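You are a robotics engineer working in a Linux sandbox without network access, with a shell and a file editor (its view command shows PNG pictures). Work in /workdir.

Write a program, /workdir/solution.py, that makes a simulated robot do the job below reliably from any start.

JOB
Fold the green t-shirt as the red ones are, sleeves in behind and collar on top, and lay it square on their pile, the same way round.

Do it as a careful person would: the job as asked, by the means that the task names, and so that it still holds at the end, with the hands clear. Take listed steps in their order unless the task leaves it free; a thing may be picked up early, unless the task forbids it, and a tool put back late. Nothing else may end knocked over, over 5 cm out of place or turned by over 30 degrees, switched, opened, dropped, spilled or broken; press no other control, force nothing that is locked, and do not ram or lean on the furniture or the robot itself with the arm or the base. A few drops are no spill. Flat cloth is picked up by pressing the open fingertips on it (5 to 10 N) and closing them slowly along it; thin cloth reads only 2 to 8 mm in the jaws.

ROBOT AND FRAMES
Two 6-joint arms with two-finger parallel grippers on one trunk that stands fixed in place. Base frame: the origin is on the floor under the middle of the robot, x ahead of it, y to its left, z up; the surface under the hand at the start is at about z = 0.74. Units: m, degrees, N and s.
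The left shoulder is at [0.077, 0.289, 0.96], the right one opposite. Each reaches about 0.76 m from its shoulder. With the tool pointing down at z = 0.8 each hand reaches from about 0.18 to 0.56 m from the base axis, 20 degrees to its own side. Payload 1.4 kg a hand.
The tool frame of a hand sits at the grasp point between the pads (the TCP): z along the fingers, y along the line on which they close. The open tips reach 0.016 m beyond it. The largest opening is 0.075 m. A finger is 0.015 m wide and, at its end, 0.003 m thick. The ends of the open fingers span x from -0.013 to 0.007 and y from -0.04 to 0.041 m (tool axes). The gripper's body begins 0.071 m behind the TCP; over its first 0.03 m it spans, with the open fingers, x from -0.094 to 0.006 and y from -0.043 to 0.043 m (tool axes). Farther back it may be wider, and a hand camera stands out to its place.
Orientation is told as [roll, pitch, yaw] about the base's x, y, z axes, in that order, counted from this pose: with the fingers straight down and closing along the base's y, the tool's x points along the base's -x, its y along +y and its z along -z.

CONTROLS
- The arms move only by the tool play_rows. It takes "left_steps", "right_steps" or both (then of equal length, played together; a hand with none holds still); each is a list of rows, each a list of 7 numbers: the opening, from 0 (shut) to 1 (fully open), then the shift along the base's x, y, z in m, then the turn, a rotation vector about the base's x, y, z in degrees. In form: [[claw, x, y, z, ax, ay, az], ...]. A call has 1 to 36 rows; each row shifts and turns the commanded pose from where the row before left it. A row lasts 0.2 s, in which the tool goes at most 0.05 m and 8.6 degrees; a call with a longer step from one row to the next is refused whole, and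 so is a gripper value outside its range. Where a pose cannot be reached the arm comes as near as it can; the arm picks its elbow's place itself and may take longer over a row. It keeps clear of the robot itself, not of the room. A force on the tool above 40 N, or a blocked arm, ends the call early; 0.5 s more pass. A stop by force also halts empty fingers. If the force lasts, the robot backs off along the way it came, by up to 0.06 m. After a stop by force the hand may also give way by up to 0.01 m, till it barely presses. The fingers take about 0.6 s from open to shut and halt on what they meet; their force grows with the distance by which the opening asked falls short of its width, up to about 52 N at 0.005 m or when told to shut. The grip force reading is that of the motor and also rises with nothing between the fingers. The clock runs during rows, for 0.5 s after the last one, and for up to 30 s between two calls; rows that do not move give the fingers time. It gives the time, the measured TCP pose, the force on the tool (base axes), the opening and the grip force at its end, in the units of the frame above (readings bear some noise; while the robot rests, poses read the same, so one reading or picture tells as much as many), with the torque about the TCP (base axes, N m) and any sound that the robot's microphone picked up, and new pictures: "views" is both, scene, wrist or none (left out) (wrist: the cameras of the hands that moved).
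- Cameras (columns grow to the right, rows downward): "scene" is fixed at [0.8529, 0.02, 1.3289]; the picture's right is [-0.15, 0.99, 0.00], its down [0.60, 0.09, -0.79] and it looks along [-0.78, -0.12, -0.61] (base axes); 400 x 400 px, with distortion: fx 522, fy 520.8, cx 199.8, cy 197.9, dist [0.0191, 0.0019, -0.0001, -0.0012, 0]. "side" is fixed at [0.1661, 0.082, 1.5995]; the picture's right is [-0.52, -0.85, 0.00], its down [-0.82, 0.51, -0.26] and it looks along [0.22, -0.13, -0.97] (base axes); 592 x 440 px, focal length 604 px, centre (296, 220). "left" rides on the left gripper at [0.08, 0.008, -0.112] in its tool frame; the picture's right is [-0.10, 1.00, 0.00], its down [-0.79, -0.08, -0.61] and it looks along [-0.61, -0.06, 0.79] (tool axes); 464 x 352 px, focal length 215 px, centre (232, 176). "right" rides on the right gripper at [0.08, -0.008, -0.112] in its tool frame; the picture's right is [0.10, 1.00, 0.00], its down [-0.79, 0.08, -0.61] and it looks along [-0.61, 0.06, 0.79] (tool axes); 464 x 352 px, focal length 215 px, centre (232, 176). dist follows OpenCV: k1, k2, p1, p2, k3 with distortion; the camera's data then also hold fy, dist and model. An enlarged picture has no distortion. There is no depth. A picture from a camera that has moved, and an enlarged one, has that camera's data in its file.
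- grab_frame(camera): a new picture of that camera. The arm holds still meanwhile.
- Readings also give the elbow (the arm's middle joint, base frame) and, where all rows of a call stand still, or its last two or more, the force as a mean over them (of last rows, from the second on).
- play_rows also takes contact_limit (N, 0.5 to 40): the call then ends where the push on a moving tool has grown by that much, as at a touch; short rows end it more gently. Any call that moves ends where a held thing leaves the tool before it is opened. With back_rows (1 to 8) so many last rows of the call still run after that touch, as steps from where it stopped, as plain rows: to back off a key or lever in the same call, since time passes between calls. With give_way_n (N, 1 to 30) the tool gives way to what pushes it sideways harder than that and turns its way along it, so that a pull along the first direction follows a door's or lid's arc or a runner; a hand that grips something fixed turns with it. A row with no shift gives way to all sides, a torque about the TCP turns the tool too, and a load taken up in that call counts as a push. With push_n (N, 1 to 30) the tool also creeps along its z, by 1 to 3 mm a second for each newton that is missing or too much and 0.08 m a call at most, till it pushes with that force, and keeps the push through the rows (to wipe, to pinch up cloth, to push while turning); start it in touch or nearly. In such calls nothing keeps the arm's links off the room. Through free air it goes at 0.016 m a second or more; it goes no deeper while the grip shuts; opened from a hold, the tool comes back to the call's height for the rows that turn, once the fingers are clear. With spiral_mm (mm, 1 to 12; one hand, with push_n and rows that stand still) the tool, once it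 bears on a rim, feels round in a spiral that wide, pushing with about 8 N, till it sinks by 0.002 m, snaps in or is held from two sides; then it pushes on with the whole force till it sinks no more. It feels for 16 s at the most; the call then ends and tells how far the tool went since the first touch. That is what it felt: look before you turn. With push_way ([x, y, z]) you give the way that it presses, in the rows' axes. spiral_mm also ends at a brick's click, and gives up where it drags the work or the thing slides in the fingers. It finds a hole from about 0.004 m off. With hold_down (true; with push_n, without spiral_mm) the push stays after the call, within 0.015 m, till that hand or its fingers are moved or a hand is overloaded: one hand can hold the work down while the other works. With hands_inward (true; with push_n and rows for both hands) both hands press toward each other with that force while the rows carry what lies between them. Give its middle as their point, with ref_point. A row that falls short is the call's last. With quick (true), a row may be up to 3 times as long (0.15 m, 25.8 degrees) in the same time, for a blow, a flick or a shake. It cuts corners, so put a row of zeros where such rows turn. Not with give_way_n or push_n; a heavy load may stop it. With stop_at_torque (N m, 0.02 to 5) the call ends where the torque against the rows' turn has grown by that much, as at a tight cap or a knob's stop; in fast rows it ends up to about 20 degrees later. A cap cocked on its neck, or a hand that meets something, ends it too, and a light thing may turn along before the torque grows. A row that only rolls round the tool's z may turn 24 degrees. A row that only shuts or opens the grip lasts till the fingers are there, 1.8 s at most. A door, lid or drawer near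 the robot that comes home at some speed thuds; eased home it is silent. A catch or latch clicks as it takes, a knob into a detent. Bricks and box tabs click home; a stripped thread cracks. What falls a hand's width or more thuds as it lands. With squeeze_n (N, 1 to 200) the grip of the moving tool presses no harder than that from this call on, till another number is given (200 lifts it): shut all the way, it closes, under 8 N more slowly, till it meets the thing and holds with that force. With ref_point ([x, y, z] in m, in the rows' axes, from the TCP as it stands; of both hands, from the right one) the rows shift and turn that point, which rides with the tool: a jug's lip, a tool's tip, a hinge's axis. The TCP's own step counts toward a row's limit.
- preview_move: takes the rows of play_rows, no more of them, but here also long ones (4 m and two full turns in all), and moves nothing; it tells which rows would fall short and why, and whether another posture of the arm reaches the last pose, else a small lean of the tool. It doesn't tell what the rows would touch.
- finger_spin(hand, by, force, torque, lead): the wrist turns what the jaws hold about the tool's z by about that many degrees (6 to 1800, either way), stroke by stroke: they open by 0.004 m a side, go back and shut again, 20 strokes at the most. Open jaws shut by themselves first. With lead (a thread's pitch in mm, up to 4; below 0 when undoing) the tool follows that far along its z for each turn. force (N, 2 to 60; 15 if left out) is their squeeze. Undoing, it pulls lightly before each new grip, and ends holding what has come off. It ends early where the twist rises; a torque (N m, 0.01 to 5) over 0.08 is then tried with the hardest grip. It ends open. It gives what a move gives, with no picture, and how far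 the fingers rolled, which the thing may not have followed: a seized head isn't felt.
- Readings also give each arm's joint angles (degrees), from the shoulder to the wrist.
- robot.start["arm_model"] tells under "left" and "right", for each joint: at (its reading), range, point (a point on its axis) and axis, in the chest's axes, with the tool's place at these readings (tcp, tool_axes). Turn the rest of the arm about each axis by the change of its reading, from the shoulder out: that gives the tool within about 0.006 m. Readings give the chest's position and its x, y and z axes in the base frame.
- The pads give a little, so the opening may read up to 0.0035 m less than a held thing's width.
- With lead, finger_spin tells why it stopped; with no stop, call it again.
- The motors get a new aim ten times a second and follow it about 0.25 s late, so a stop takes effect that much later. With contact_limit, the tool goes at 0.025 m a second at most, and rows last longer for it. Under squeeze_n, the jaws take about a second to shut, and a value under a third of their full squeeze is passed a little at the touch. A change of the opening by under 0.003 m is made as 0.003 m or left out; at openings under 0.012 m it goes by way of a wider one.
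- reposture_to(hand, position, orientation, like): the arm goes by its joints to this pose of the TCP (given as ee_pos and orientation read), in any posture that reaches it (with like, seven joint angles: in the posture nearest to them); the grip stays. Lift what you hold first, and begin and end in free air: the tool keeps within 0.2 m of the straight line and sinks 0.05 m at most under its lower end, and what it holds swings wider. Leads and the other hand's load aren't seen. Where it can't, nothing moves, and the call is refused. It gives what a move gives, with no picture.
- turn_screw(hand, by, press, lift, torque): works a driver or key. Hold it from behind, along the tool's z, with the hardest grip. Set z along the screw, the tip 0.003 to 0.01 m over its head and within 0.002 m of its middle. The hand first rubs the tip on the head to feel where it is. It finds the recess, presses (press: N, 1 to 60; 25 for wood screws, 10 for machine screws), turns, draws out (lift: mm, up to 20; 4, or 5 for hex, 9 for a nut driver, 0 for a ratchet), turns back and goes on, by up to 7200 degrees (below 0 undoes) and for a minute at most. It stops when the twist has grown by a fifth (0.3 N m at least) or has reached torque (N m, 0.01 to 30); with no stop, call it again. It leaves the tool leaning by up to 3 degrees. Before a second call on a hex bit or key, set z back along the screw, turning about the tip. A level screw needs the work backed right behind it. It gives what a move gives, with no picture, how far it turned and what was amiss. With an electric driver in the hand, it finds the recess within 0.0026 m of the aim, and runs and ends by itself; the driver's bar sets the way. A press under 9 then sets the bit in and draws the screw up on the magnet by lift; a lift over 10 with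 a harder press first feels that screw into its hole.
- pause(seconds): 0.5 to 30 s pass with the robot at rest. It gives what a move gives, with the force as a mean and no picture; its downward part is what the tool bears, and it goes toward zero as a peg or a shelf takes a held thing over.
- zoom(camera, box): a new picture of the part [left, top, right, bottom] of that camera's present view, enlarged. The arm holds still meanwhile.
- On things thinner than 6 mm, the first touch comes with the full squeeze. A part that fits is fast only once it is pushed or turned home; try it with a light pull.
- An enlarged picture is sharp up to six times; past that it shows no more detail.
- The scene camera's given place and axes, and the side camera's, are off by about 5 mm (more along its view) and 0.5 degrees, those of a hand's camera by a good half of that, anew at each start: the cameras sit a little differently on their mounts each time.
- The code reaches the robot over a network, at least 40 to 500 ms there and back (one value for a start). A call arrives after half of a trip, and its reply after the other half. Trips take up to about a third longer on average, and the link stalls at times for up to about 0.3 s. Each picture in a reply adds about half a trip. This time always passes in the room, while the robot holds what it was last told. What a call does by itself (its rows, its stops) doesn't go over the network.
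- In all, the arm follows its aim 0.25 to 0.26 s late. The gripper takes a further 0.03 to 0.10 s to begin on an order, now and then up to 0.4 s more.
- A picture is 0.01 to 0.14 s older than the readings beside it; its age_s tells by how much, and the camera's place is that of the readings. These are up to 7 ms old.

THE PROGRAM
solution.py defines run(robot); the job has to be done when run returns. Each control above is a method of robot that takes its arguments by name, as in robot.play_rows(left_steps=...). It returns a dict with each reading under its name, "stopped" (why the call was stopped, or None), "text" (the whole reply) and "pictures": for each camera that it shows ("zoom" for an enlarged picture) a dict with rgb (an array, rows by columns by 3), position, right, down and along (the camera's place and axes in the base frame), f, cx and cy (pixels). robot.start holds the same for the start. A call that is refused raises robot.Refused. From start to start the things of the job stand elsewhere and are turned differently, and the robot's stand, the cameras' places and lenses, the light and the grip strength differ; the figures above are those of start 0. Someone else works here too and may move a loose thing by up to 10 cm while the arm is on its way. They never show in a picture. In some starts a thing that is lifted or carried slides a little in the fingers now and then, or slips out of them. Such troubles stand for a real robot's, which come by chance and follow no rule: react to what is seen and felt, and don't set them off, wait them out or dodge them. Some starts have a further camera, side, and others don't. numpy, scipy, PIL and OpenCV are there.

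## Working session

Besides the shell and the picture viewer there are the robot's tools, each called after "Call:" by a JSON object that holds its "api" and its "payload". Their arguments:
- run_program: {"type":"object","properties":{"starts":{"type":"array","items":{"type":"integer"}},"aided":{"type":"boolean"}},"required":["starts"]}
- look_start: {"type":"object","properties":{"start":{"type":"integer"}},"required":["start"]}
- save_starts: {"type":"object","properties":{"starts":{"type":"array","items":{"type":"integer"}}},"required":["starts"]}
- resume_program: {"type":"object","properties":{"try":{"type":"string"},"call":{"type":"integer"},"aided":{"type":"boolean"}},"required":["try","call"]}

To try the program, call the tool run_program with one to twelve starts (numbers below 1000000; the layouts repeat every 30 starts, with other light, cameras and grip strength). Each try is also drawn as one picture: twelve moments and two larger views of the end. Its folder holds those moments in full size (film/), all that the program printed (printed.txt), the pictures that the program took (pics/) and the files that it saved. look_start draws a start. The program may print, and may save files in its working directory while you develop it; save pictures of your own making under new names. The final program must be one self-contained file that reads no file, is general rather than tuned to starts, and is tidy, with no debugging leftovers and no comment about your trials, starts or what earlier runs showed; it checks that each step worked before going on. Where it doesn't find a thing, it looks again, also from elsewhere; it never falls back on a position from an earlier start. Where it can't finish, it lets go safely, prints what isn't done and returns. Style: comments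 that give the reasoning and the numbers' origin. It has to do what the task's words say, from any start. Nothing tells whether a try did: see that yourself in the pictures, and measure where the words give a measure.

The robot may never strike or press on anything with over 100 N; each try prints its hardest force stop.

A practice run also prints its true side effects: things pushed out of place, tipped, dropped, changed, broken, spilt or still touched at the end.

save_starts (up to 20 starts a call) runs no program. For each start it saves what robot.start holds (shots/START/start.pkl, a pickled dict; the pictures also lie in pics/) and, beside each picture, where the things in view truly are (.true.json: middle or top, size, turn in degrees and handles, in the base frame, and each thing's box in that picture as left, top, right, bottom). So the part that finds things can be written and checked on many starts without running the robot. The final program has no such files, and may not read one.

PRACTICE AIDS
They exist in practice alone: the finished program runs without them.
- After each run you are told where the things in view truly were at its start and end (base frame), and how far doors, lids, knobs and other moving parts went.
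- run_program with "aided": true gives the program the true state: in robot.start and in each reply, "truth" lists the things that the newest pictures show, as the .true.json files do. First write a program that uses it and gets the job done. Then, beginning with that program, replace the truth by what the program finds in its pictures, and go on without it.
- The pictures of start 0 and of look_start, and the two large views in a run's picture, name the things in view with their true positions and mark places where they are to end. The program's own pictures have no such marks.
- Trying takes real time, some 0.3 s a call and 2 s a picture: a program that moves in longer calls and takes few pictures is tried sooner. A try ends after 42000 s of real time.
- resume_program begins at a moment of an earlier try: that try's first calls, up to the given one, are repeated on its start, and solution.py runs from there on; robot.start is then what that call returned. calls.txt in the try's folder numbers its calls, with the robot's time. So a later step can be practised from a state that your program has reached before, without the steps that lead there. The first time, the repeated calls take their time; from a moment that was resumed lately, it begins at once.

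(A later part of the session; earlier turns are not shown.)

```bash
cd /workdir; cat src/c_rig.py src/d_see.py
```

```text
# ---------------------------------------------------------------- moving

# The platform that bears the arms: its front, top and half width, and how far each ball
# of `body` must keep from it. These are the bounds at which preview_move objects.
PLATFORM = np.array([0.175, 0.93, 0.45])
PLATFORM_MARGINS = np.array([0.025, 0, 0, 0.072, 0, 0, 0, 0, 0.016, 0.072, 0.05, 0.05, 0.05, 0])
WRIST_TURN = 105    # the last joint's range, less what its offset may take
CLEAR = 0.02        # the gap between the arms below which the robot may refuse to go on
PARKED = np.array([-5, -5, 95, 80, 90, 0], float)      # high, drawn in, before its own shoulder


def stance(yaw, lean):
    """Tool axes for fingers closing across `yaw`, their tips swung toward `lean` by its length in degrees."""
    return Rotation.from_rotvec([lean[1], -lean[0], 0], degrees=True).as_matrix() @ rz(yaw) @ DOWN


class Rig:
    """The robot with its calibration. Postures (q) are joint readings;
    poses are the true place of the fingertips and the tool's true axes."""

    def __init__(self, robot):
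        self.robot, self.reply = robot, robot.start
        self.calibration = Calibration()
        self.shift = {hand: np.zeros(3) for hand in HANDS}
        self.aim = {hand: self.posture(hand) for hand in HANDS}     # what the motors were last told
        self.doubt = 0                                              # how far off that may be
        self.grip = {hand: float(self.width(hand) > 0.02) for hand in HANDS}
        self.mounts = {hand: self.mount(hand, robot.start["pictures"][hand]) for hand in HANDS}
        self.walls = []     # pairs of a point on the wall and its normal into the room
        self.block = None   # the pile's Box and the height of its top

    def posture(self, hand):
        return np.delete(self.reply[hand + "_joint angles"], 2)

    def width(self, hand):
        return self.reply[hand + "_gripper_width"]

    def holds(self, hand):
        """Shut fingers read 0 with nothing between them, and 1 mm or more with a single hem."""
        return self.grip[hand] == 0 and self.width(hand) > 0.0006

    def pose(self, hand, q=None):
        q = self.posture(hand) if q is None else q
        p, R = forward(hand, q + self.calibration.offset(hand, q))
        return p + R @ TIP + self.shift[hand], R

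    def tip(self, hand, q=None):
        return self.pose(hand, q)[0]

    def allowed(self, hand, q):
        """Inside the joints' ranges, short of the straight elbow (where small steps
        swing the joints), off the robot's own platform, the table and the pile, and 3 cm off the walls."""
        if (q < LOW + 2.5).any() or (q > HIGH - 2.5).any() or q[2] < 33:
            return False
        centres, radii = body(hand, q)
        beyond = (np.c_[centres[:, 0], centres[:, 2], np.abs(centres[:, 1])] - PLATFORM)[:len(PLATFORM_MARGINS)]
        beyond[8, 1] += 0.06    # the camera is let closer to the platform's top
        if (norm(beyond.clip(0)) + beyond.max(1).clip(None, 0) < PLATFORM_MARGINS).any():
            return False
        if (centres[3:, 2] - radii[3:]).min() < min(TABLE, centres[0, 2]):
            return False
        if self.block and ((self.block[0].depth(centres) > -radii) & (centres[:, 2] - radii < self.block[1]))[3:].any():
            return False
        return all(((centres[:, :2] - point) @ normal - radii).min() > 0.03 for point, normal in self.walls)

    def solve(self, hand, p, R):
        """The posture for a true pose, or None."""
        q = inverse(hand, p - R @ TIP - self.shift[hand], R)
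        if q is None:
            return None
        q = q - self.calibration.offset(hand, q)
        return q if self.allowed(hand, q) else None

    def least_tilt(self, hand, p, axes, least, most):
        """The least tilt for which `axes(tilt)` can be had at p, with its posture."""
        step = 8
        for tilt in np.r_[np.arange(least, most, step), most]:
            q = self.solve(hand, p, axes(tilt))
            if q is not None:
                while tilt > least and step > 1:
                    step /= 2
                    less = self.solve(hand, p, axes(tilt - step))
                    tilt, q = (tilt, q) if less is None else (tilt - step, less)
                return tilt, q
        return None, None

    def reach(self, hand, p, yaw, lean=(0, 0)):
        """A posture for carrying, or None. `yaw` and `lean` are kept as far as the arm allows:
        far off the tips have to swing outward, and close to the robot inward."""
        q = self.solve(hand, p, stance(yaw, lean))
        if q is not None:
            return q
        out = heading(p - SHOULDER[hand])
        yaw = out + np.clip(yaw - out, -WRIST_TURN, WRIST_TURN)
        for share, most in itertools.product((1, 0.6, 0) if any(lean) else (0,), (110, -30)):
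            swing = way(out) * np.sign(most)
            q = self.least_tilt(hand, p, lambda tilt: stance(yaw, np.multiply(lean, share) + tilt * swing), 0, abs(most))[1]
            if q is not None:
                return q
        return None

    def calibrate(self, views):
        count = self.calibration.fit(views)
        self.shift = {hand: self.calibration.shift(hand) for hand in HANDS}
        return count

    def mount(self, hand, picture):
        """Where a picture puts the camera, in the axes of the hand as it was last read."""
        p, R = forward(hand, self.posture(hand))
        return R.T @ (picture["position"] - p)

    def view(self, camera):
        """A picture is older than the place given with it, so it only counts once the hand has come to rest."""
        for _ in range(4):
            picture = self.robot.grab_frame(camera=camera)["pictures"][camera]
            if camera not in HANDS or norm(self.mount(camera, picture) - self.mounts[camera]) < 0.003:
                break
            trace("moving", camera, self.mount(camera, picture) - self.mounts[camera])
            self.reply = self.robot.pause(seconds=0.5)
        view = self.calibration.place(View(camera, picture, self.posture(camera) if camera in HANDS else None))
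        for hand in set(HANDS) - {camera}:
            view.hide(*body(hand, self.posture(hand)))
        return view

    def rows(self, hand, postures, grips):
        poses = [forward(hand, q) for q in (self.aim[hand], *postures)]
        return [[float(grip), *(p1 - p0).tolist(), *Rotation.from_matrix(R1 @ R0.T).as_rotvec(degrees=True).tolist()]
                for (p0, R0), (p1, R1), grip in zip(poses, poses[1:], grips)]

    def play(self, postures, grips=None):
        """Plays one row for each posture (hand -> list). Rows are steps, so one that falls short
        leaves the aim that much in doubt; past 12 mm in all, going on could end in a blow.
        A hand that has lost its cloth goes on; one that has met something does not."""
        count, first = len(next(iter(postures.values()))), 0
        grips = {hand: np.broadcast_to((grips or {}).get(hand, self.grip[hand]), count) for hand in postures}
        while first < count:
            last = min(first + 36, count)
            steps = {hand + "_steps": self.rows(hand, postures[hand][first:last], grips[hand][first:last]) for hand in postures}
            rows = np.vstack(list(steps.values()))
            length = max(norm(rows[:, 1:4]).max() / 0.0495, norm(rows[:, 4:]).max() / 8.5)
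            if length > 3:
                raise Trouble("a step is too long")
            self.reply = self.robot.play_rows(quick=bool(length > 1), **steps)
            text, stopped = self.reply["text"], self.reply["stopped"]
            cut = re.search(r"(?:out of reach|stopped).*?row (\d+)", text)
            first = first + max(1, int(cut[1])) if cut else last
            self.doubt += sum(float(short) + 0.002 for short in re.findall(r"short by ([\d.]+) m", text))
            for hand in postures:
                self.aim[hand] = self.posture(hand) if stopped else postures[hand][first - 1]
                self.grip[hand] = float(grips[hand][first - 1])
            if re.search("force|blocked", str(stopped)) or self.doubt > 0.012:
                raise Trouble("an arm was held up on its way")

    def reset(self, postures):
        """Sends the arms to postures outright and not in steps, so that their aim is known again."""
        for hand, q in postures.items():
            p, R = forward(hand, q)
            self.reply = self.robot.reposture_to(hand=hand, position=p.tolist(), like=np.insert(q, 2, 0).tolist(),
                                                 orientation=Rotation.from_matrix(R @ DOWN).as_euler("xyz", degrees=True).tolist())
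            self.aim[hand] = self.posture(hand) if self.reply["stopped"] else q
            trace("reset", hand, self.posture(hand) - q)
        self.doubt = 0

    def shove(self, rises, grip=None):
        """Moves hands (hand -> m) straight up or down, from wherever they are."""
        count = max(3, math.ceil(max(map(abs, rises.values())) / 0.02))
        self.grip.update({} if grip is None else dict.fromkeys(rises, grip))
        self.reply = self.robot.play_rows(**{hand + "_steps": [[self.grip[hand], 0, 0, float(rise) / count, 0, 0, 0]] * count
                                             for hand, rise in rises.items()})

    def lag(self, hand):
        """How far the fingertips are from where they were told to be."""
        return self.tip(hand, self.aim[hand]) - self.tip(hand)

    def spaced(self, routes, speed):
        """Routes (hand -> equally many postures) cut into rows at about `speed` m/s.
        The joints go straight from posture to posture, so they stay in their ranges."""
        if any(q is None for route in routes.values() for q in route):
            raise Trouble("a place on the way is out of reach")
        routes = {hand: np.array([self.aim[hand], *route]) for hand, route in routes.items()}
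        knots = np.arange(len(next(iter(routes.values()))))
        fine = np.linspace(0, knots[-1], 4 * knots[-1] + 1)
        rows = np.full(len(fine) - 1, 1e-4)
        for hand, route in routes.items():
            poses = [forward(hand, q) for q in np.array([np.interp(fine, knots, joint) for joint in route.T]).T]
            tips = np.array([p + R @ TIP for p, R in poses]) + self.shift[hand]
            shift, sinks = norm(np.diff(tips, axis=0)), -np.diff(tips[:, 2])
            # The last centimetres above the table go slowly, since a touch at over 3 cm/s is a knock.
            rows = np.maximum(rows, sinks / (0.2 * (0.03 + 3 * (tips[1:, 2] - TABLE - 0.005).clip(0))))
            turns = Rotation.from_matrix([R for _, R in poses])
            turn = np.degrees((turns[1:] * turns[:-1].inv()).magnitude())
            rows = np.maximum(rows, np.maximum(shift / (0.2 * speed), turn / min(20, max(8, 45 * speed))))
        clock = np.r_[0, np.cumsum(rows)]
        stops = np.interp(np.linspace(0, clock[-1], math.ceil(clock[-1]) + 1)[1:], clock, fine)
        return {hand: list(np.array([np.interp(stops, knots, joint) for joint in route.T]).T)
                for hand, route in routes.items()}

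    def move(self, routes, speed=0.24, grips=None, rest=0):
        self.play({hand: path + path[-1:] * rest for hand, path in self.spaced(routes, speed).items()}, grips)

    def keep_apart(self, routes, start=None):
        """Whether the arms keep clear of each other along the routes."""
        count = len(next(iter(routes.values())))
        start = dict(self.aim, **(start or {}))
        left, right = (np.array([start[hand], *routes.get(hand, [start[hand]] * count)]) for hand in HANDS)
        least = min(CLEAR, gap(start))
        for k in range(count):
            parts = math.ceil(np.abs(np.r_[left[k + 1] - left[k], right[k + 1] - right[k]]).max() / 12)
            for share in np.linspace(0, 1, parts + 1)[1:]:
                if gap({"left": left[k] + share * (left[k + 1] - left[k]),
                        "right": right[k] + share * (right[k + 1] - right[k])}) < least - 1e-6:
                    return False
        return True

    def travel(self, goals, grips=None, rest=0):
        """Takes empty hands to postures: straight, one after the other, or by way of parking."""
        if self.doubt and not any(self.holds(hand) for hand in HANDS):
            self.reset(dict(self.aim))
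        goals = dict(self.aim, **goals)
        ways = {}
        for hand, goal in goals.items():
            here, halfway = self.aim[hand], [(self.aim[hand] + goal) / 2]
            ways[hand] = [halfway + [goal], [goal, goal], [here, goal]] + [[PARKED, goal]] * (not self.holds(hand))
        for picks in sorted(itertools.product(*(range(len(ways[hand])) for hand in HANDS)), key=sum):
            routes = {hand: ways[hand][pick] for hand, pick in zip(HANDS, picks)}
            routes = {hand: route for hand, route in routes.items() if np.abs(np.array(route) - self.aim[hand]).max() > 0}
            if not routes:
                return
            if self.keep_apart(routes):
                return self.move(routes, 0.45, grips, rest)
        raise Trouble("the arms are in each other's way")


# ---------------------------------------------------------------- seeing

def disc(radius):
    return cv2.getStructuringElement(cv2.MORPH_ELLIPSE, (2 * round(radius) + 1,) * 2)


def colours(view):
    """Green cloth, red cloth, wood and white print. The bounds lie midway between the
    log green/red of red cloth (-0.9), of wood (-0.25) and of green cloth (0.4)."""
    green_red, green_blue, light = chroma(view.rgb)
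    green = (green_red > 0.05) & (green_blue > 0.16)
    red = (green_red < -0.58) & (green_blue < 0.25)
    wood = (green_red > -0.55) & (green_red <= 0.05) & (green_blue > 0.24) & (light > 3.6)
    white = (green_red > -0.3) & (green_blue < 0.16) & (light > 4.6)
    return np.dstack([green, red, wood, white]).astype(np.float32)


def patch(mask, grid, gap):
    """The largest piece of a mask, with gaps and holes (the print) closed."""
    mask = cv2.morphologyEx(mask.astype(np.uint8), cv2.MORPH_OPEN, disc(1))
    mask = cv2.morphologyEx(mask, cv2.MORPH_CLOSE, disc(gap / 2 / grid.step))
    contours, _ = cv2.findContours(mask, cv2.RETR_EXTERNAL, cv2.CHAIN_APPROX_NONE)
    if not contours:
        return mask > 0, np.zeros((0, 2))
    contour = max(contours, key=cv2.contourArea)
    return cv2.fillPoly(np.zeros_like(mask), [contour], 1) > 0, grid.to_xy(contour[:, 0])


def even_outline(outline, step=0.005):
    """An outline smoothed and in even steps, with its outward normals."""
    closed = np.vstack([outline, outline[:1]])
    along = np.r_[0, np.cumsum(norm(np.diff(closed, axis=0)))]
    stops = np.arange(0, along[-1], step)
    points = gaussian_filter1d(np.c_[[np.interp(stops, along, x) for x in closed.T]].T, 0.8, axis=0, mode="wrap")
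    normals = turned(unit(np.roll(points, -2, 0) - np.roll(points, 2, 0)), 90)
    return points, normals * np.sign(((points - points.mean(0)) * normals).sum())


class TopView:
    """Several pictures laid onto one level plane. Steep and near ones count most, as they
    misplace raised cloth least. Colours that are none of the known ones don't count."""

    def __init__(self, views, grid, z=TABLE + 0.003, slant=1.7):
        self.grid, self.z = grid, z
        votes, total = np.zeros(grid.shape + (4,), np.float32), np.zeros(grid.shape, np.float32)
        for view in views:
            weight = view.sees(grid, slant, z) / ((0.2 + view.slant(grid)**2) * (view.C[2] - z))**2
            votes += view.warp(colours(view), grid, z) * weight[..., None]
            total += weight
        known = votes[..., :3].sum(2)
        self.seen = total > 0
        self.green, self.red, self.wood = np.moveaxis(votes[..., :3] > 0.5 * known[..., None] + 1e-6, -1, 0)
        self.white = votes[..., 3] > 0.5 * total + 1e-6
        rim = cv2.dilate(self.green.astype(np.uint8), disc(0.012 / grid.step)) > 0
        self.shirt, self.outline = patch(self.green | self.white & rim, grid, 0.008)
        self.area = self.shirt.sum() * grid.step**2
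        self.printed = (cv2.erode(self.shirt.astype(np.uint8), disc(0.012 / grid.step)) > 0) & (self.white | self.wood)
        self.rim, self.normals = even_outline(self.outline) if self.area > 0.001 else np.zeros((2, 0, 2))

    def unseen(self):
        """Points just outside the shirt's outline that no picture shows."""
        beyond = self.rim + 0.012 * self.normals
        return beyond[~self.grid.look_up(self.seen, beyond)]

    def inward(self, tip):
        """The direction from a point of the outline into the cloth, and how much of the
        ground round that point is cloth: a half at an edge, a quarter at a corner."""
        cloth = self.grid.xy[self.shirt]
        near = cloth[norm(cloth - tip) < 0.045]
        return unit(near.mean(0) - tip), len(near) * self.grid.step**2 / (math.pi * 0.045**2)

    def drift(self, view, xy):
        """How far from here a close view shows the cloth round xy, and what share
        of that neighbourhood still differs once this shift is allowed for."""
        near, wide = Grid(xy, 0.07, 0.002), Grid(xy, 0.11, 0.002)
        green, red, wood, _ = np.moveaxis(view.warp(colours(view), near, self.z), -1, 0)
        heed = view.sees(near, 2, self.z) * np.exp(-(norm(near.xy - xy) / 0.045)**2)
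        heed = heed / (heed.sum() + 1)
        expected = cv2.GaussianBlur(self.grid.look_up(self.shirt, wide.xy).astype(np.float32), (0, 0), 1)
        differs = (heed * green).sum() + cv2.matchTemplate(expected, np.float32(heed * (red + wood - green)), cv2.TM_CCORR)
        shifts = Grid((0, 0), 0.04, 0.002).to_xy(np.dstack(np.meshgrid(np.arange(41), np.arange(41)))) * -1
        best = np.unravel_index((differs + 0.8 * norm(shifts)).argmin(), differs.shape)
        return shifts[best], differs[best]


class Box:
    """A rectangle on the table; `size` is along `yaw` and across it."""

    def __init__(self, centre, yaw, size):
        self.centre, self.yaw, self.size = np.asarray(centre, float), yaw, np.asarray(size, float)

    def local(self, xy):
        return turned(np.asarray(xy)[..., :2] - self.centre, -self.yaw)

    def world(self, uv):
        return turned(uv, self.yaw) + self.centre

    def depth(self, xy):
        """How far inside the points lie; below 0 outside."""
        return (self.size / 2 - np.abs(self.local(xy))).min(-1)

    def corners(self):
        return self.world(np.array([[1, 1], [1, -1], [-1, -1], [-1, 1]]) * self.size / 2)


def best_run(values):
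    """First and last-plus-one index of the stretch with the greatest sum, and that sum."""
    total = np.r_[0, np.cumsum(values)]
    gain = total - np.minimum.accumulate(total)
    end = int(gain.argmax())
    return int(total[:end + 1].argmin()), end, gain[end]


def find_table(views):
    """The rectangle on which nearly all views agree to see wood or cloth. The floor has
    a like colour, but lies lower, so that the views disagree about it."""
    grid = Grid((0.5, 0), 1.1, 0.008)
    votes, total = np.zeros(grid.shape, np.float32), np.zeros(grid.shape, np.float32)
    for view in views:
        seen = view.sees(grid, 3)
        votes += view.warp(colours(view)[..., :3].sum(2), grid) * seen
        total += seen
    score = cv2.morphologyEx(votes / (total + 0.01), cv2.MORPH_CLOSE, disc(3)) - 0.85
    middle, found = (np.array(grid.shape) - 1) / 2, []
    for yaw in range(-45, 45):
        upright = cv2.warpAffine(score, cv2.getRotationMatrix2D(middle, -yaw, 1), grid.shape, borderValue=-1)
        left, right, _ = best_run(np.maximum(upright, -0.03).sum(0))
        for _ in range(2):
            top, bottom, _ = best_run(upright[:, left:right].sum(1))
            left, right, gain = best_run(upright[top:bottom].sum(0))
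        centre = (middle - np.array([top + bottom - 1, left + right - 1]) / 2) * grid.step
        found.append((gain, yaw, centre, np.array([bottom - top, right - left]) * grid.step))
    _, yaw, centre, size = max(found, key=lambda fit: fit[0])
    return Box(grid.to_xy(middle) + turned(centre, yaw), yaw, size)


def find_pile(views, grid, z):
    """The red pile as a Box whose yaw points to the collars, or None."""
    top = TopView(views, grid, z, 2.5)
    mask, outline = patch(top.red, grid, 0.03)
    if mask.sum() * grid.step**2 < 0.02:
        return None
    _, size, angle = cv2.minAreaRect(outline.astype(np.float32))
    pile = Box(outline.mean(0), angle + 90 * (size[1] > size[0]), (0, 0))
    # The outermost hundredth on each side is left out, as rounded corners and fringes lie there.
    low, high = np.percentile(pile.local(grid.xy[mask]), [1, 99], axis=0)
    pile = Box(pile.world((low + high) / 2), pile.yaw, (high - low) / 0.98)
    # The print is on the chest, below the collar, and runs on round the fold.
    printed = pile.local(grid.xy[(pile.depth(grid.xy) > 0.012) & mask & ~top.red])
    if len(printed) and printed[:, 0].mean() > 0:
        pile.yaw += 180
    pile.yaw = wrap(pile.yaw)
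    return pile
```

```bash
cd /workdir; cat src/d_shirt.py src/e_work.py
```

```text
# ---------------------------------------------------------------- the shirt's shape
# The flat shirt, as measured in top views: u runs from the hem to the collar, v to the side.

HEM_CORNER = np.array([0, 0.152])
ARMPIT = np.array([0.252, 0.155])
CUFF = np.array([0.25, 0.198])
SLEEVE_TIP = np.array([0.335, 0.236])
SHOULDER_SEAM = np.array([0.392, 0.13])
COLLAR_TIP = np.array([0.428, 0.048])
NECK = np.array([0.412, 0])
PRINT = np.array([0.25, 0])
HALF_OUTLINE = [("hem", np.zeros(2)), ("side", HEM_CORNER), ("sleeve", ARMPIT), ("sleeve", CUFF), ("sleeve", SLEEVE_TIP),
                ("shoulder", SHOULDER_SEAM), ("neck", COLLAR_TIP), (None, NECK)]
FLAT = np.array([p for _, p in HALF_OUTLINE] + [p * [1, -1] for _, p in HALF_OUTLINE[-2:0:-1]])


def flat_rim():
    """Points 1 cm apart round the flat shirt, their outward normals and what they belong to."""
    points, normals, parts = [], [], []
    for side in (1, -1):
        for (part, a), (_, b) in zip(HALF_OUTLINE, HALF_OUTLINE[1:]):
            count = round(norm(b - a) / 0.01)
            points += [(a + (b - a) * (k + 0.5) / count) * [1, side] for k in range(count)]
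            normals += [turned(unit(b - a), 90) * [1, side]] * count
            parts += [part + "+-"[side < 0]] * count
    return np.array(points), np.array(normals), np.array(parts)


RIM, RIM_NORMALS, RIM_PARTS = flat_rim()


class Lie(Box):
    """A way in which the flat shirt may lie, fitted to as much of an outline as it explains.
    With `about`, a place on the shirt, only the rim near that place counts."""

    def __init__(self, centre, yaw, top, about=None):
        super().__init__(centre, yaw, (0, 0))
        self.top = top
        heed = np.ones(len(RIM)) if about is None else np.exp(-(norm(RIM - about) / 0.13)**2)
        for slack in (0.028, 0.021, 0.017, 0.014, 0.014, 0.014):
            rim, out = self.world(RIM), turned(RIM_NORMALS, self.yaw)
            apart = norm(rim[:, None] - top.rim) + 0.04 * (1 - out @ top.normals.T)
            self.fits = np.exp(-(apart.min(1) / slack)**2)
            pivot = heed @ rim / heed.sum()
            slopes = np.c_[out, (turned(rim - pivot, 90) * out).sum(1)]
            misses = ((top.rim[apart.argmin(1)] - rim) * out).sum(1)
            step = np.linalg.solve(slopes.T @ (slopes * (heed * self.fits)[:, None]) + np.diag([0.3, 0.3, 0.01]),
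                                   slopes.T @ (misses * heed * self.fits))
            self.centre = pivot + step[:2] + turned(self.centre - pivot, math.degrees(step[2]))
            self.yaw = wrap(self.yaw + math.degrees(step[2]))
        self.share = heed @ self.fits / heed.sum()
        # The length of rim that is found, less a charge for cloth outside the shirt's shape.
        beyond = (top.shirt & (top.grid.fill(self.world(FLAT)) == 0)).sum() * top.grid.step**2
        self.merit = 0.01 * self.fits.sum() - 12 * beyond

    def near(self, place):
        """The fit round one place. A pleat across the chest brings the two ends up to 9 cm closer."""
        slides = np.array([0, 0.03, 0.06, 0.09]) * np.sign(PRINT[0] - place[0])
        return max((Lie(self.world([slide, 0]), self.yaw, self.top, place) for slide in slides), key=lambda fit: fit.share)

    def shows(self, *parts):
        """How much of these parts' rim is found in the outline, from 0 to 1."""
        return self.fits[np.isin(RIM_PARTS, parts)].mean()

    def corner(self, place, outward, within):
        """The outline's outermost point near a corner of the shirt, or None."""
        rim = self.local(self.top.rim)
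        near = np.flatnonzero(norm(rim - place) < within)
        return self.top.rim[near[(rim[near] @ outward).argmax()]] if len(near) else None

    def hem_corner(self, side):
        return self.corner(HEM_CORNER * [1, side], [-1, 0.6 * side], 0.09)

    def sleeve_tip(self, side):
        return self.corner(SLEEVE_TIP * [1, side], [0.5, side], 0.1)

    def print_shows(self):
        """The area of print on the chest."""
        return (np.abs(self.local(self.top.grid.xy[self.top.printed]) - PRINT) < 0.11).all(1).sum() * self.top.grid.step**2


def find_lies(top):
    """The likely ways in which the shirt lies, best first. Each pair of a rim point and an
    outline point that face the same way votes for a place; the best are then refined."""
    points, normals = top.rim, top.normals
    corner, found = points.mean(0) - 0.6, []
    for yaw in range(0, 360, 6):
        i, j = np.nonzero(turned(RIM_NORMALS, yaw) @ normals.T > 0.94)
        cells = ((points[j] - turned(RIM[i], yaw) - corner) / 0.008).astype(int).clip(0, 149)
        votes = np.bincount(cells[:, 0] * 150 + cells[:, 1], minlength=150**2).reshape(150, 150)
        votes = cv2.GaussianBlur(votes.astype(np.float32), (0, 0), 1)
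        found.append((votes.max(), corner + 0.008 * (np.array(divmod(votes.argmax(), 150)) + 0.5), yaw))
    peaks = [fit for k, fit in enumerate(found) if fit[0] >= max(found[k - 1][0], found[(k + 1) % 60][0])]
    lies = [Lie(centre, yaw, top) for _, centre, yaw in sorted(peaks, key=lambda fit: -fit[0])[:10]]
    return sorted(lies, key=lambda lie: -lie.merit)


# ---------------------------------------------------------------- the work place

# Postures for the first look round: high, low and far, with the wrist turned
# each way, so that every joint's offset shows. They keep within 0.47 m of the
# robot's middle, since walls aren't known yet, and the hands 0.25 m apart.
LOOK_ROUND = np.array([
    [22, 10, 89, 79, 90, 6], [18, 24, 80, 70, 90, 30], [4, 10, 70, 85, 70, 100], [4, 30, 60, 86, 90, 110],
    [-10, 25, 70, 80, 65, 90], [-22, 8, 88, 82, 90, 35], [0, -11, 91, 80, 90, 0], [8, 40, 56, 60, 90, 0],
    [15, 22, 94, 60, 100, -35], [20, 10, 70, 85, 110, -70], [10, 20, 65, 85, 120, -90], [10, 30, 60, 86, 90, -110],
    [-15, 23, 76, 72, 90, -40], [20, 5, 88, 84, 90, 20]], float)
PRESS = 7           # N on the cloth, the middle of what the task names
HOVER = 0.08        # the fingertips travel this high, clear of a heap
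OPENING = 0.4       # 30 mm, which gathers a small fold and not a bunch
UPRIGHT = (0, 0)
PILE_TOP = TABLE + 0.042


class Outlooks:
    """The postures from which a hand can look at the table, to choose from."""

    def __init__(self, rig, hand, sample):
        self.rig, self.hand, shapes = rig, hand, []
        for out, z in itertools.product((0.2, 0.28, 0.36, 0.44, 0.52), (0.92, 0.99, 1.06, 1.13)):
            q = rig.reach(hand, at(SHOULDER[hand] + [out, 0, 0], z), 0)
            wrists = [(90, 0), (90, 45), (90, -45), (90, 90), (90, -90), (65, 90), (115, -90), (45, 90), (135, -90)]
            shapes += [np.r_[0, q[1:4], wrist] for wrist in wrists if q is not None]
        p0, R0 = forward(hand, sample.q)
        poses = [forward(hand, q) for q in shapes]
        C = np.array([p + R @ R0.T @ (sample.C - p0) for p, R in poses]) - SHOULDER[hand]
        R = np.array([R @ R0.T @ sample.R for _, R in poses])
        swings = np.arange(-70, 71, 10)
        self.q = np.vstack([np.add(shapes, [swing, 0, 0, 0, 0, 0]) for swing in swings])
        self.C = np.vstack([C @ rz(-SIDE[hand] * swing).T for swing in swings]) + SHOULDER[hand]
        self.R = np.vstack([rz(-SIDE[hand] * swing) @ R for swing in swings])
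        self.K = sample.K
        self.free = cv2.erode(cv2.fillPoly(np.ones_like(sample.free), [View.GRIPPER], 0), disc(14), borderValue=0)

    def best(self, xy, have, other):
        """The posture that adds most to how well the points are seen, and how well that is."""
        sight = np.c_[xy, np.full(len(xy), TABLE)] - self.C[:, None]
        h = sight @ self.R @ self.K.T
        u, v = np.moveaxis((h[..., :2] / np.maximum(h[..., 2:], 0.01)).astype(int), -1, 0)
        well = self.free[v.clip(0, len(self.free) - 1), u.clip(0, self.free.shape[1] - 1)] * (h[..., 2] > 0)
        well = np.maximum(have, well * (0.5 + 0.5 / (1 + 2 * (sight[..., :2]**2).sum(2) / sight[..., 2]**2)))
        travel = np.abs(self.q - self.rig.aim[self.hand]).max(1)
        for k in np.argsort(travel / 3000 - well.mean(1)):
            if self.rig.allowed(self.hand, self.q[k]) and gap({self.hand: self.q[k], OTHER[self.hand]: other}) > 0.1:
                return self.q[k], well[k]
        raise Trouble("no place to look from")


class Bench:
    """The robot at its table: looking, pinching and carrying."""

    def __init__(self, robot):
        self.rig = rig = Rig(robot)
        rig.reset(dict.fromkeys(HANDS, LOOK_ROUND[0]))
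        views = []
        for q in LOOK_ROUND:
            rig.move({hand: [q] for hand in HANDS}, 0.45, dict.fromkeys(HANDS, OPENING), rest=1)
            views += [rig.view(hand) for hand in HANDS]
        count = rig.calibrate(views + [rig.view(name) for name in ("scene", "side") if name in robot.start["pictures"]])
        self.table = find_table(views)
        self.pile = find_pile(views, Grid((0.5, 0), (0.6, 1), 0.004), TABLE + 0.03)
        rig.block = self.pile, PILE_TOP
        # A wall may stand at any side of the table but those which the robot reaches over.
        for k in range(4):
            normal = way(self.table.yaw + 90 * k)
            point = self.table.centre - normal * self.table.size[k % 2] / 2
            if min((SHOULDER[hand][:2] - point) @ normal for hand in HANDS) > 0.2:
                rig.walls.append((point, normal))
        self.outlooks = {hand: Outlooks(rig, hand, next(v for v in views if v.camera == hand)) for hand in HANDS}
        corners = self.table.corners()
        low, high = np.maximum(corners.min(0) - 0.1, (-0.1, -0.95)), np.minimum(corners.max(0) + 0.1, (0.95, 0.8))
        self.grid = Grid((low + high) / 2, (high - low) / 2, 0.003)
        self.top = TopView(views, self.grid, slant=1)
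        trace("room", count, rig.shift, vars(self.table), vars(self.pile), views=views, x=rig.calibration.x, table=self.table, pile=self.pile)
        self.touch_table(HANDS)

    def touch_table(self, hands):
        """Pictures leave the fingertips' height some millimetres in doubt; a touch settles it."""
        rig, spots = self.rig, {}
        xy = self.grid.xy[::8, ::8].reshape(-1, 2).astype(float)
        room = np.minimum(self.table.depth(xy), -self.pile.depth(xy))
        room = np.minimum(room, norm(xy - self.top.outline.mean(0)) - 0.17)
        for hand in hands:
            merit = np.minimum(room, 0.12) - 0.3 * norm(xy - SHOULDER[hand][:2] - [0.33, -0.08 * SIDE[hand]])
            for k in np.argsort(-merit)[:40:4]:
                found = self.plan({hand: Grip(xy[k], heading(xy[k] - SHOULDER[hand][:2]), 30)}, {hand: [(at(xy[k], TABLE + HOVER), 0, UPRIGHT)]})
                if found and room[k] > 0.03:
                    spots.update(found)
                    break
        if len(spots) == 2 and gap({hand: spot.above(0) for hand, spot in spots.items()}) < 0.06:
            for hand in hands:
                self.touch_table([hand])
        elif spots:
            rig.travel({**self.idle(), **{hand: spot.above(HOVER) for hand, spot in spots.items()}})
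            rig.move({hand: [spot.above(0.025)] for hand, spot in spots.items()})
            rig.move({hand: [spot.above(-0.018)] for hand, spot in spots.items()}, 0.025, rest=1)
            for hand, spot in spots.items():
                miss = rig.tip(hand)[2] - rig.tip(hand, spot.above(0))[2]
                trace("touch", hand, spot.xy, spot.tilt, miss)
                rig.shift[hand][2] -= np.clip(miss, -0.015, 0.015)
            rig.move({hand: [spot.above(HOVER)] for hand, spot in spots.items()}, 0.35)

    def views_of(self, xy, hands):
        """Pictures from where the points xy are seen best."""
        rig, views, well = self.rig, [], np.zeros(len(xy))
        for _ in range(3):
            postures = dict(rig.aim, **{hand: PARKED for hand in hands})
            for hand in sorted(hands, key=lambda hand: norm(xy.mean(0) - SHOULDER[hand][:2])):
                postures[hand], well = self.outlooks[hand].best(xy, well, postures[OTHER[hand]])
            rig.travel({hand: postures[hand] for hand in hands}, dict.fromkeys(hands, OPENING), rest=1)
            views += [rig.view(hand) for hand in hands]
            if (well > 0).mean() > 0.95:
                break
        return views

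    def look(self, xy, hands=HANDS, z=TABLE + 0.003, tag="look"):
        """A top view of the shirt, which is expected about the points xy."""
        views = self.views_of(xy, hands)
        top = TopView(views, self.grid, z)
        if len(hands) == 2 and len(top.unseen()) > 4:
            views += self.views_of(np.vstack([top.unseen()[::3], top.rim[::12]]), hands)
            top = TopView(views, self.grid, z)
        trace(tag, len(views), round(top.area, 4), views=views, outline=top.outline, z=z, tips={h: self.rig.tip(h) for h in HANDS})
        self.top = top
        return top

    def spots(self, hand, grip):
        """The ways in which a hand can stand for a grip, best first. The tilt is across the
        closing line, so that both tips lie on the cloth; beyond 40 degrees the camera would too."""
        out, found = heading(grip.xy - SHOULDER[hand][:2]), []
        for turn, half in itertools.product(np.linspace(-grip.stray, grip.stray, 2 * math.ceil(grip.stray / 15) + 1), (-180, 0, 180)):
            yaw = out + wrap(grip.yaw + turn - out, 180) + half
            if abs(yaw - out) > grip.wrist or grip.tilt and abs(wrap(yaw - grip.yaw)) > 90:
                continue
            tilt, _ = self.rig.least_tilt(hand, at(grip.xy, grip.z + 0.02), lambda tilt: stance(yaw, tilt * way(yaw)), grip.tilt, 40)
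            if tilt is not None:
                spot = Spot(self.rig, hand, grip, yaw, tilt + 2 * (tilt > grip.tilt), abs(turn) + tilt)
                found += [spot] * spot.possible()
        return sorted(found, key=lambda spot: spot.cost)

    def route(self, spot, stations):
        """Postures for stations, each a point, a turn since the pinch and a lean."""
        return [self.rig.reach(spot.hand, point, spot.yaw + turn, lean) for point, turn, lean in stations]

    def idle(self):
        """Where each arm waits while the other works: swung aside, unless it holds something."""
        rig = self.rig
        return {hand: rig.aim[hand] if rig.holds(hand) else
                next((q for q in (PARKED - [swing, 0, 0, 0, 0, 0] for swing in (35, 20)) if rig.allowed(hand, q)), PARKED) for hand in HANDS}

    def plan(self, grips, stations):
        """Spots for the grips from which the hands can go through their stations, or None."""
        options = []
        for hand, grip in grips.items():
            if self.table.depth(grip.xy) < 0.012:
                return None
            options.append([])
            for spot in self.spots(hand, grip)[:8]:
                route = self.route(spot, stations[hand])
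                if any(q is None for q in route):
                    break
                point, turn, _ = stations[hand][-1]
                twist = max(0, abs(spot.yaw + turn - heading(point - SHOULDER[hand])) - WRIST_TURN)
                options[-1].append((spot.cost + grip.strict * twist, spot, [spot.above(HOVER), spot.above(0), *route]))
        for choice in sorted(itertools.product(*options), key=lambda choice: sum(cost for cost, _, _ in choice))[:30]:
            routes = {spot.hand: route for _, spot, route in choice}
            over = {**self.idle(), **{hand: route[0] for hand, route in routes.items()}}
            if gap(over) > CLEAR and self.rig.keep_apart(routes, over):
                return {spot.hand: spot for _, spot, _ in choice}
        return None

    def hover(self, spots):
        """Goes over the spots and moves them to where the hands' own cameras now show the cloth."""
        rig = self.rig
        rig.travel({**self.idle(), **{hand: spot.above(HOVER) for hand, spot in spots.items()}},
                   {hand: spot.grip.opening for hand, spot in spots.items()}, rest=1)
        views = {hand: rig.view(hand) for hand in spots}
        drifts = {hand: self.top.drift(views[hand], spot.xy) for hand, spot in spots.items()}
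        trace("hover", drifts, {h: rig.lag(h) for h in spots}, views=list(views.values()), marks=[s.xy for s in spots.values()], outline=self.top.outline)
        for hand, (shift, differs) in drifts.items():
            # In free air the arms end within 6 mm of their aim; far more would make the way down a blow.
            if norm(rig.lag(hand)) > 0.016:
                raise Trouble("a hand doesn't get over the cloth")
            # From so close by, the edges of a thick fold seem up to 15 mm out of place.
            thick = self.top.z > TABLE + 0.01
            if norm(shift) > 0.025 + 0.01 * thick or differs > 0.12 + 0.08 * thick:
                raise Miss("the cloth isn't where it was seen")
            if not thick:
                spots[hand] = spots[hand].moved(shift)

    def pinch(self, spots):
        """Presses the open fingertips on the cloth and closes them slowly along it."""
        rig, rows = self.rig, {}
        self.hover(spots)
        for hand, spot in spots.items():
            # The last steps are short, since a touch at more than 3 cm/s is a knock.
            rows[hand] = [spot.above(height) for height in (0.05, 0.028, 0.015, 0.007, 0.002, -0.002)]
            push = strain(hand, rows[hand][-1], [0, 0, -PRESS])
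            rows[hand] += [rows[hand][-1] + share * push for share in [0.2, 0.5, *np.linspace(0.75, 1.1, 7)]]
        closing = np.r_[[1] * 9, 0.75, 0.5, 0.25, 0, 0, 0]
        rig.play(rows, {hand: closing * spot.grip.opening for hand, spot in spots.items()})
        trace("pinched", {h: (rig.tip(h), s.xy, round(s.yaw), float(s.tilt), float(rig.width(h))) for h, s in spots.items()})
        if any(rig.width(hand) < spot.grip.least for hand, spot in spots.items()):
            rig.play({hand: [spot.above(height) for height in (0, 0, 0.002, 0.006, 0.02, 0.05, HOVER)] for hand, spot in spots.items()},
                     {hand: spot.grip.opening for hand, spot in spots.items()})
            raise Miss("the fingers missed the cloth")

    def carry(self, spots, stations, speed):
        self.rig.move({hand: self.route(spot, stations[hand]) for hand, spot in spots.items()}, speed)

    def let_go(self, spots, stations, away=(0, 0)):
        """Opens at the last station, then draws the fingers off by `away` and up."""
        rows = {}
        for hand, spot in spots.items():
            point, turn, lean = stations[hand][-1]
            steps = ((0, 0.001), (0, 0.002), (0.15, 0.004), (0.6, 0.012), (1, 0.035), (1, 0.07), (1, 0.11))
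            rows[hand] = [self.rig.aim[hand]]
            for share, rise in steps:
                # The drawing off is given up where it would take the hand out of its room.
                fits = [q for q in self.route(spot, [(point + at(np.multiply(away, share * k), rise), turn, lean) for k in (1, 0)])
                        if q is not None and np.abs(q - rows[hand][-1]).max() < 22]
                rows[hand].append(fits[0] if fits else rows[hand][-1])
        self.rig.play({hand: route[1:] for hand, route in rows.items()}, {hand: spot.grip.opening for hand, spot in spots.items()})

    def stand_back(self):
        """Sets down whatever is held and parks both arms, however they were left."""
        rig = self.rig
        drops = {hand: TABLE + 0.09 - rig.tip(hand)[2] for hand in HANDS if rig.holds(hand) and rig.tip(hand)[2] > TABLE + 0.1}
        if drops:
            rig.shove(drops)
        rig.shove(dict.fromkeys(HANDS, 0.005), 0.6)
        rig.shove({hand: max(0, TABLE + 0.16 - rig.tip(hand)[2]) for hand in HANDS})
        for hand in sorted(HANDS, key=lambda hand: -rig.tip(hand)[2]):
            rig.reset({hand: PARKED})


class Grip:
    """A place to pinch, with the fingers closing across `yaw` or up to `stray` off that.
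    `strict` says how bad it is if the wrist can't turn all the way with the cloth."""

    def __init__(self, xy, yaw, stray=90, z=TABLE, opening=OPENING, strict=0.5, tilt=0, least=0.001):
        self.xy, self.yaw, self.stray, self.z, self.opening, self.strict, self.tilt = xy, yaw, stray, z, opening, strict, tilt
        self.least = least
        self.wrist = 180 if tilt else WRIST_TURN + 5


class Spot:
    """A grip with the hand's stance over it."""

    def __init__(self, rig, hand, grip, yaw, tilt, cost):
        self.rig, self.hand, self.grip, self.xy, self.yaw, self.tilt, self.cost = rig, hand, grip, grip.xy, yaw, tilt, cost

    def above(self, height):
        """The posture with the tips' lower corner (10 mm off their middle) so high above the point."""
        p = at(self.xy, self.grip.z + height + 0.01 * math.sin(math.radians(self.tilt)))
        most = self.tilt if height <= 0.02 else self.tilt + 12
        return self.rig.least_tilt(self.hand, p, lambda tilt: stance(self.yaw, tilt * way(self.yaw)), self.tilt, most)[1]

    def possible(self):
        return all(self.above(height) is not None for height in (0, -0.02, 0.02, 0.028, 0.05, HOVER))

    def moved(self, shift):
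        """This spot shifted, as far as the arm can follow."""
        for share, more in itertools.product((1, 0.5), (0, 5)):
            spot = Spot(self.rig, self.hand, self.grip, self.yaw, self.tilt + more, self.cost)
            spot.xy = self.xy + share * shift
            if spot.possible():
                return spot
        return self
```

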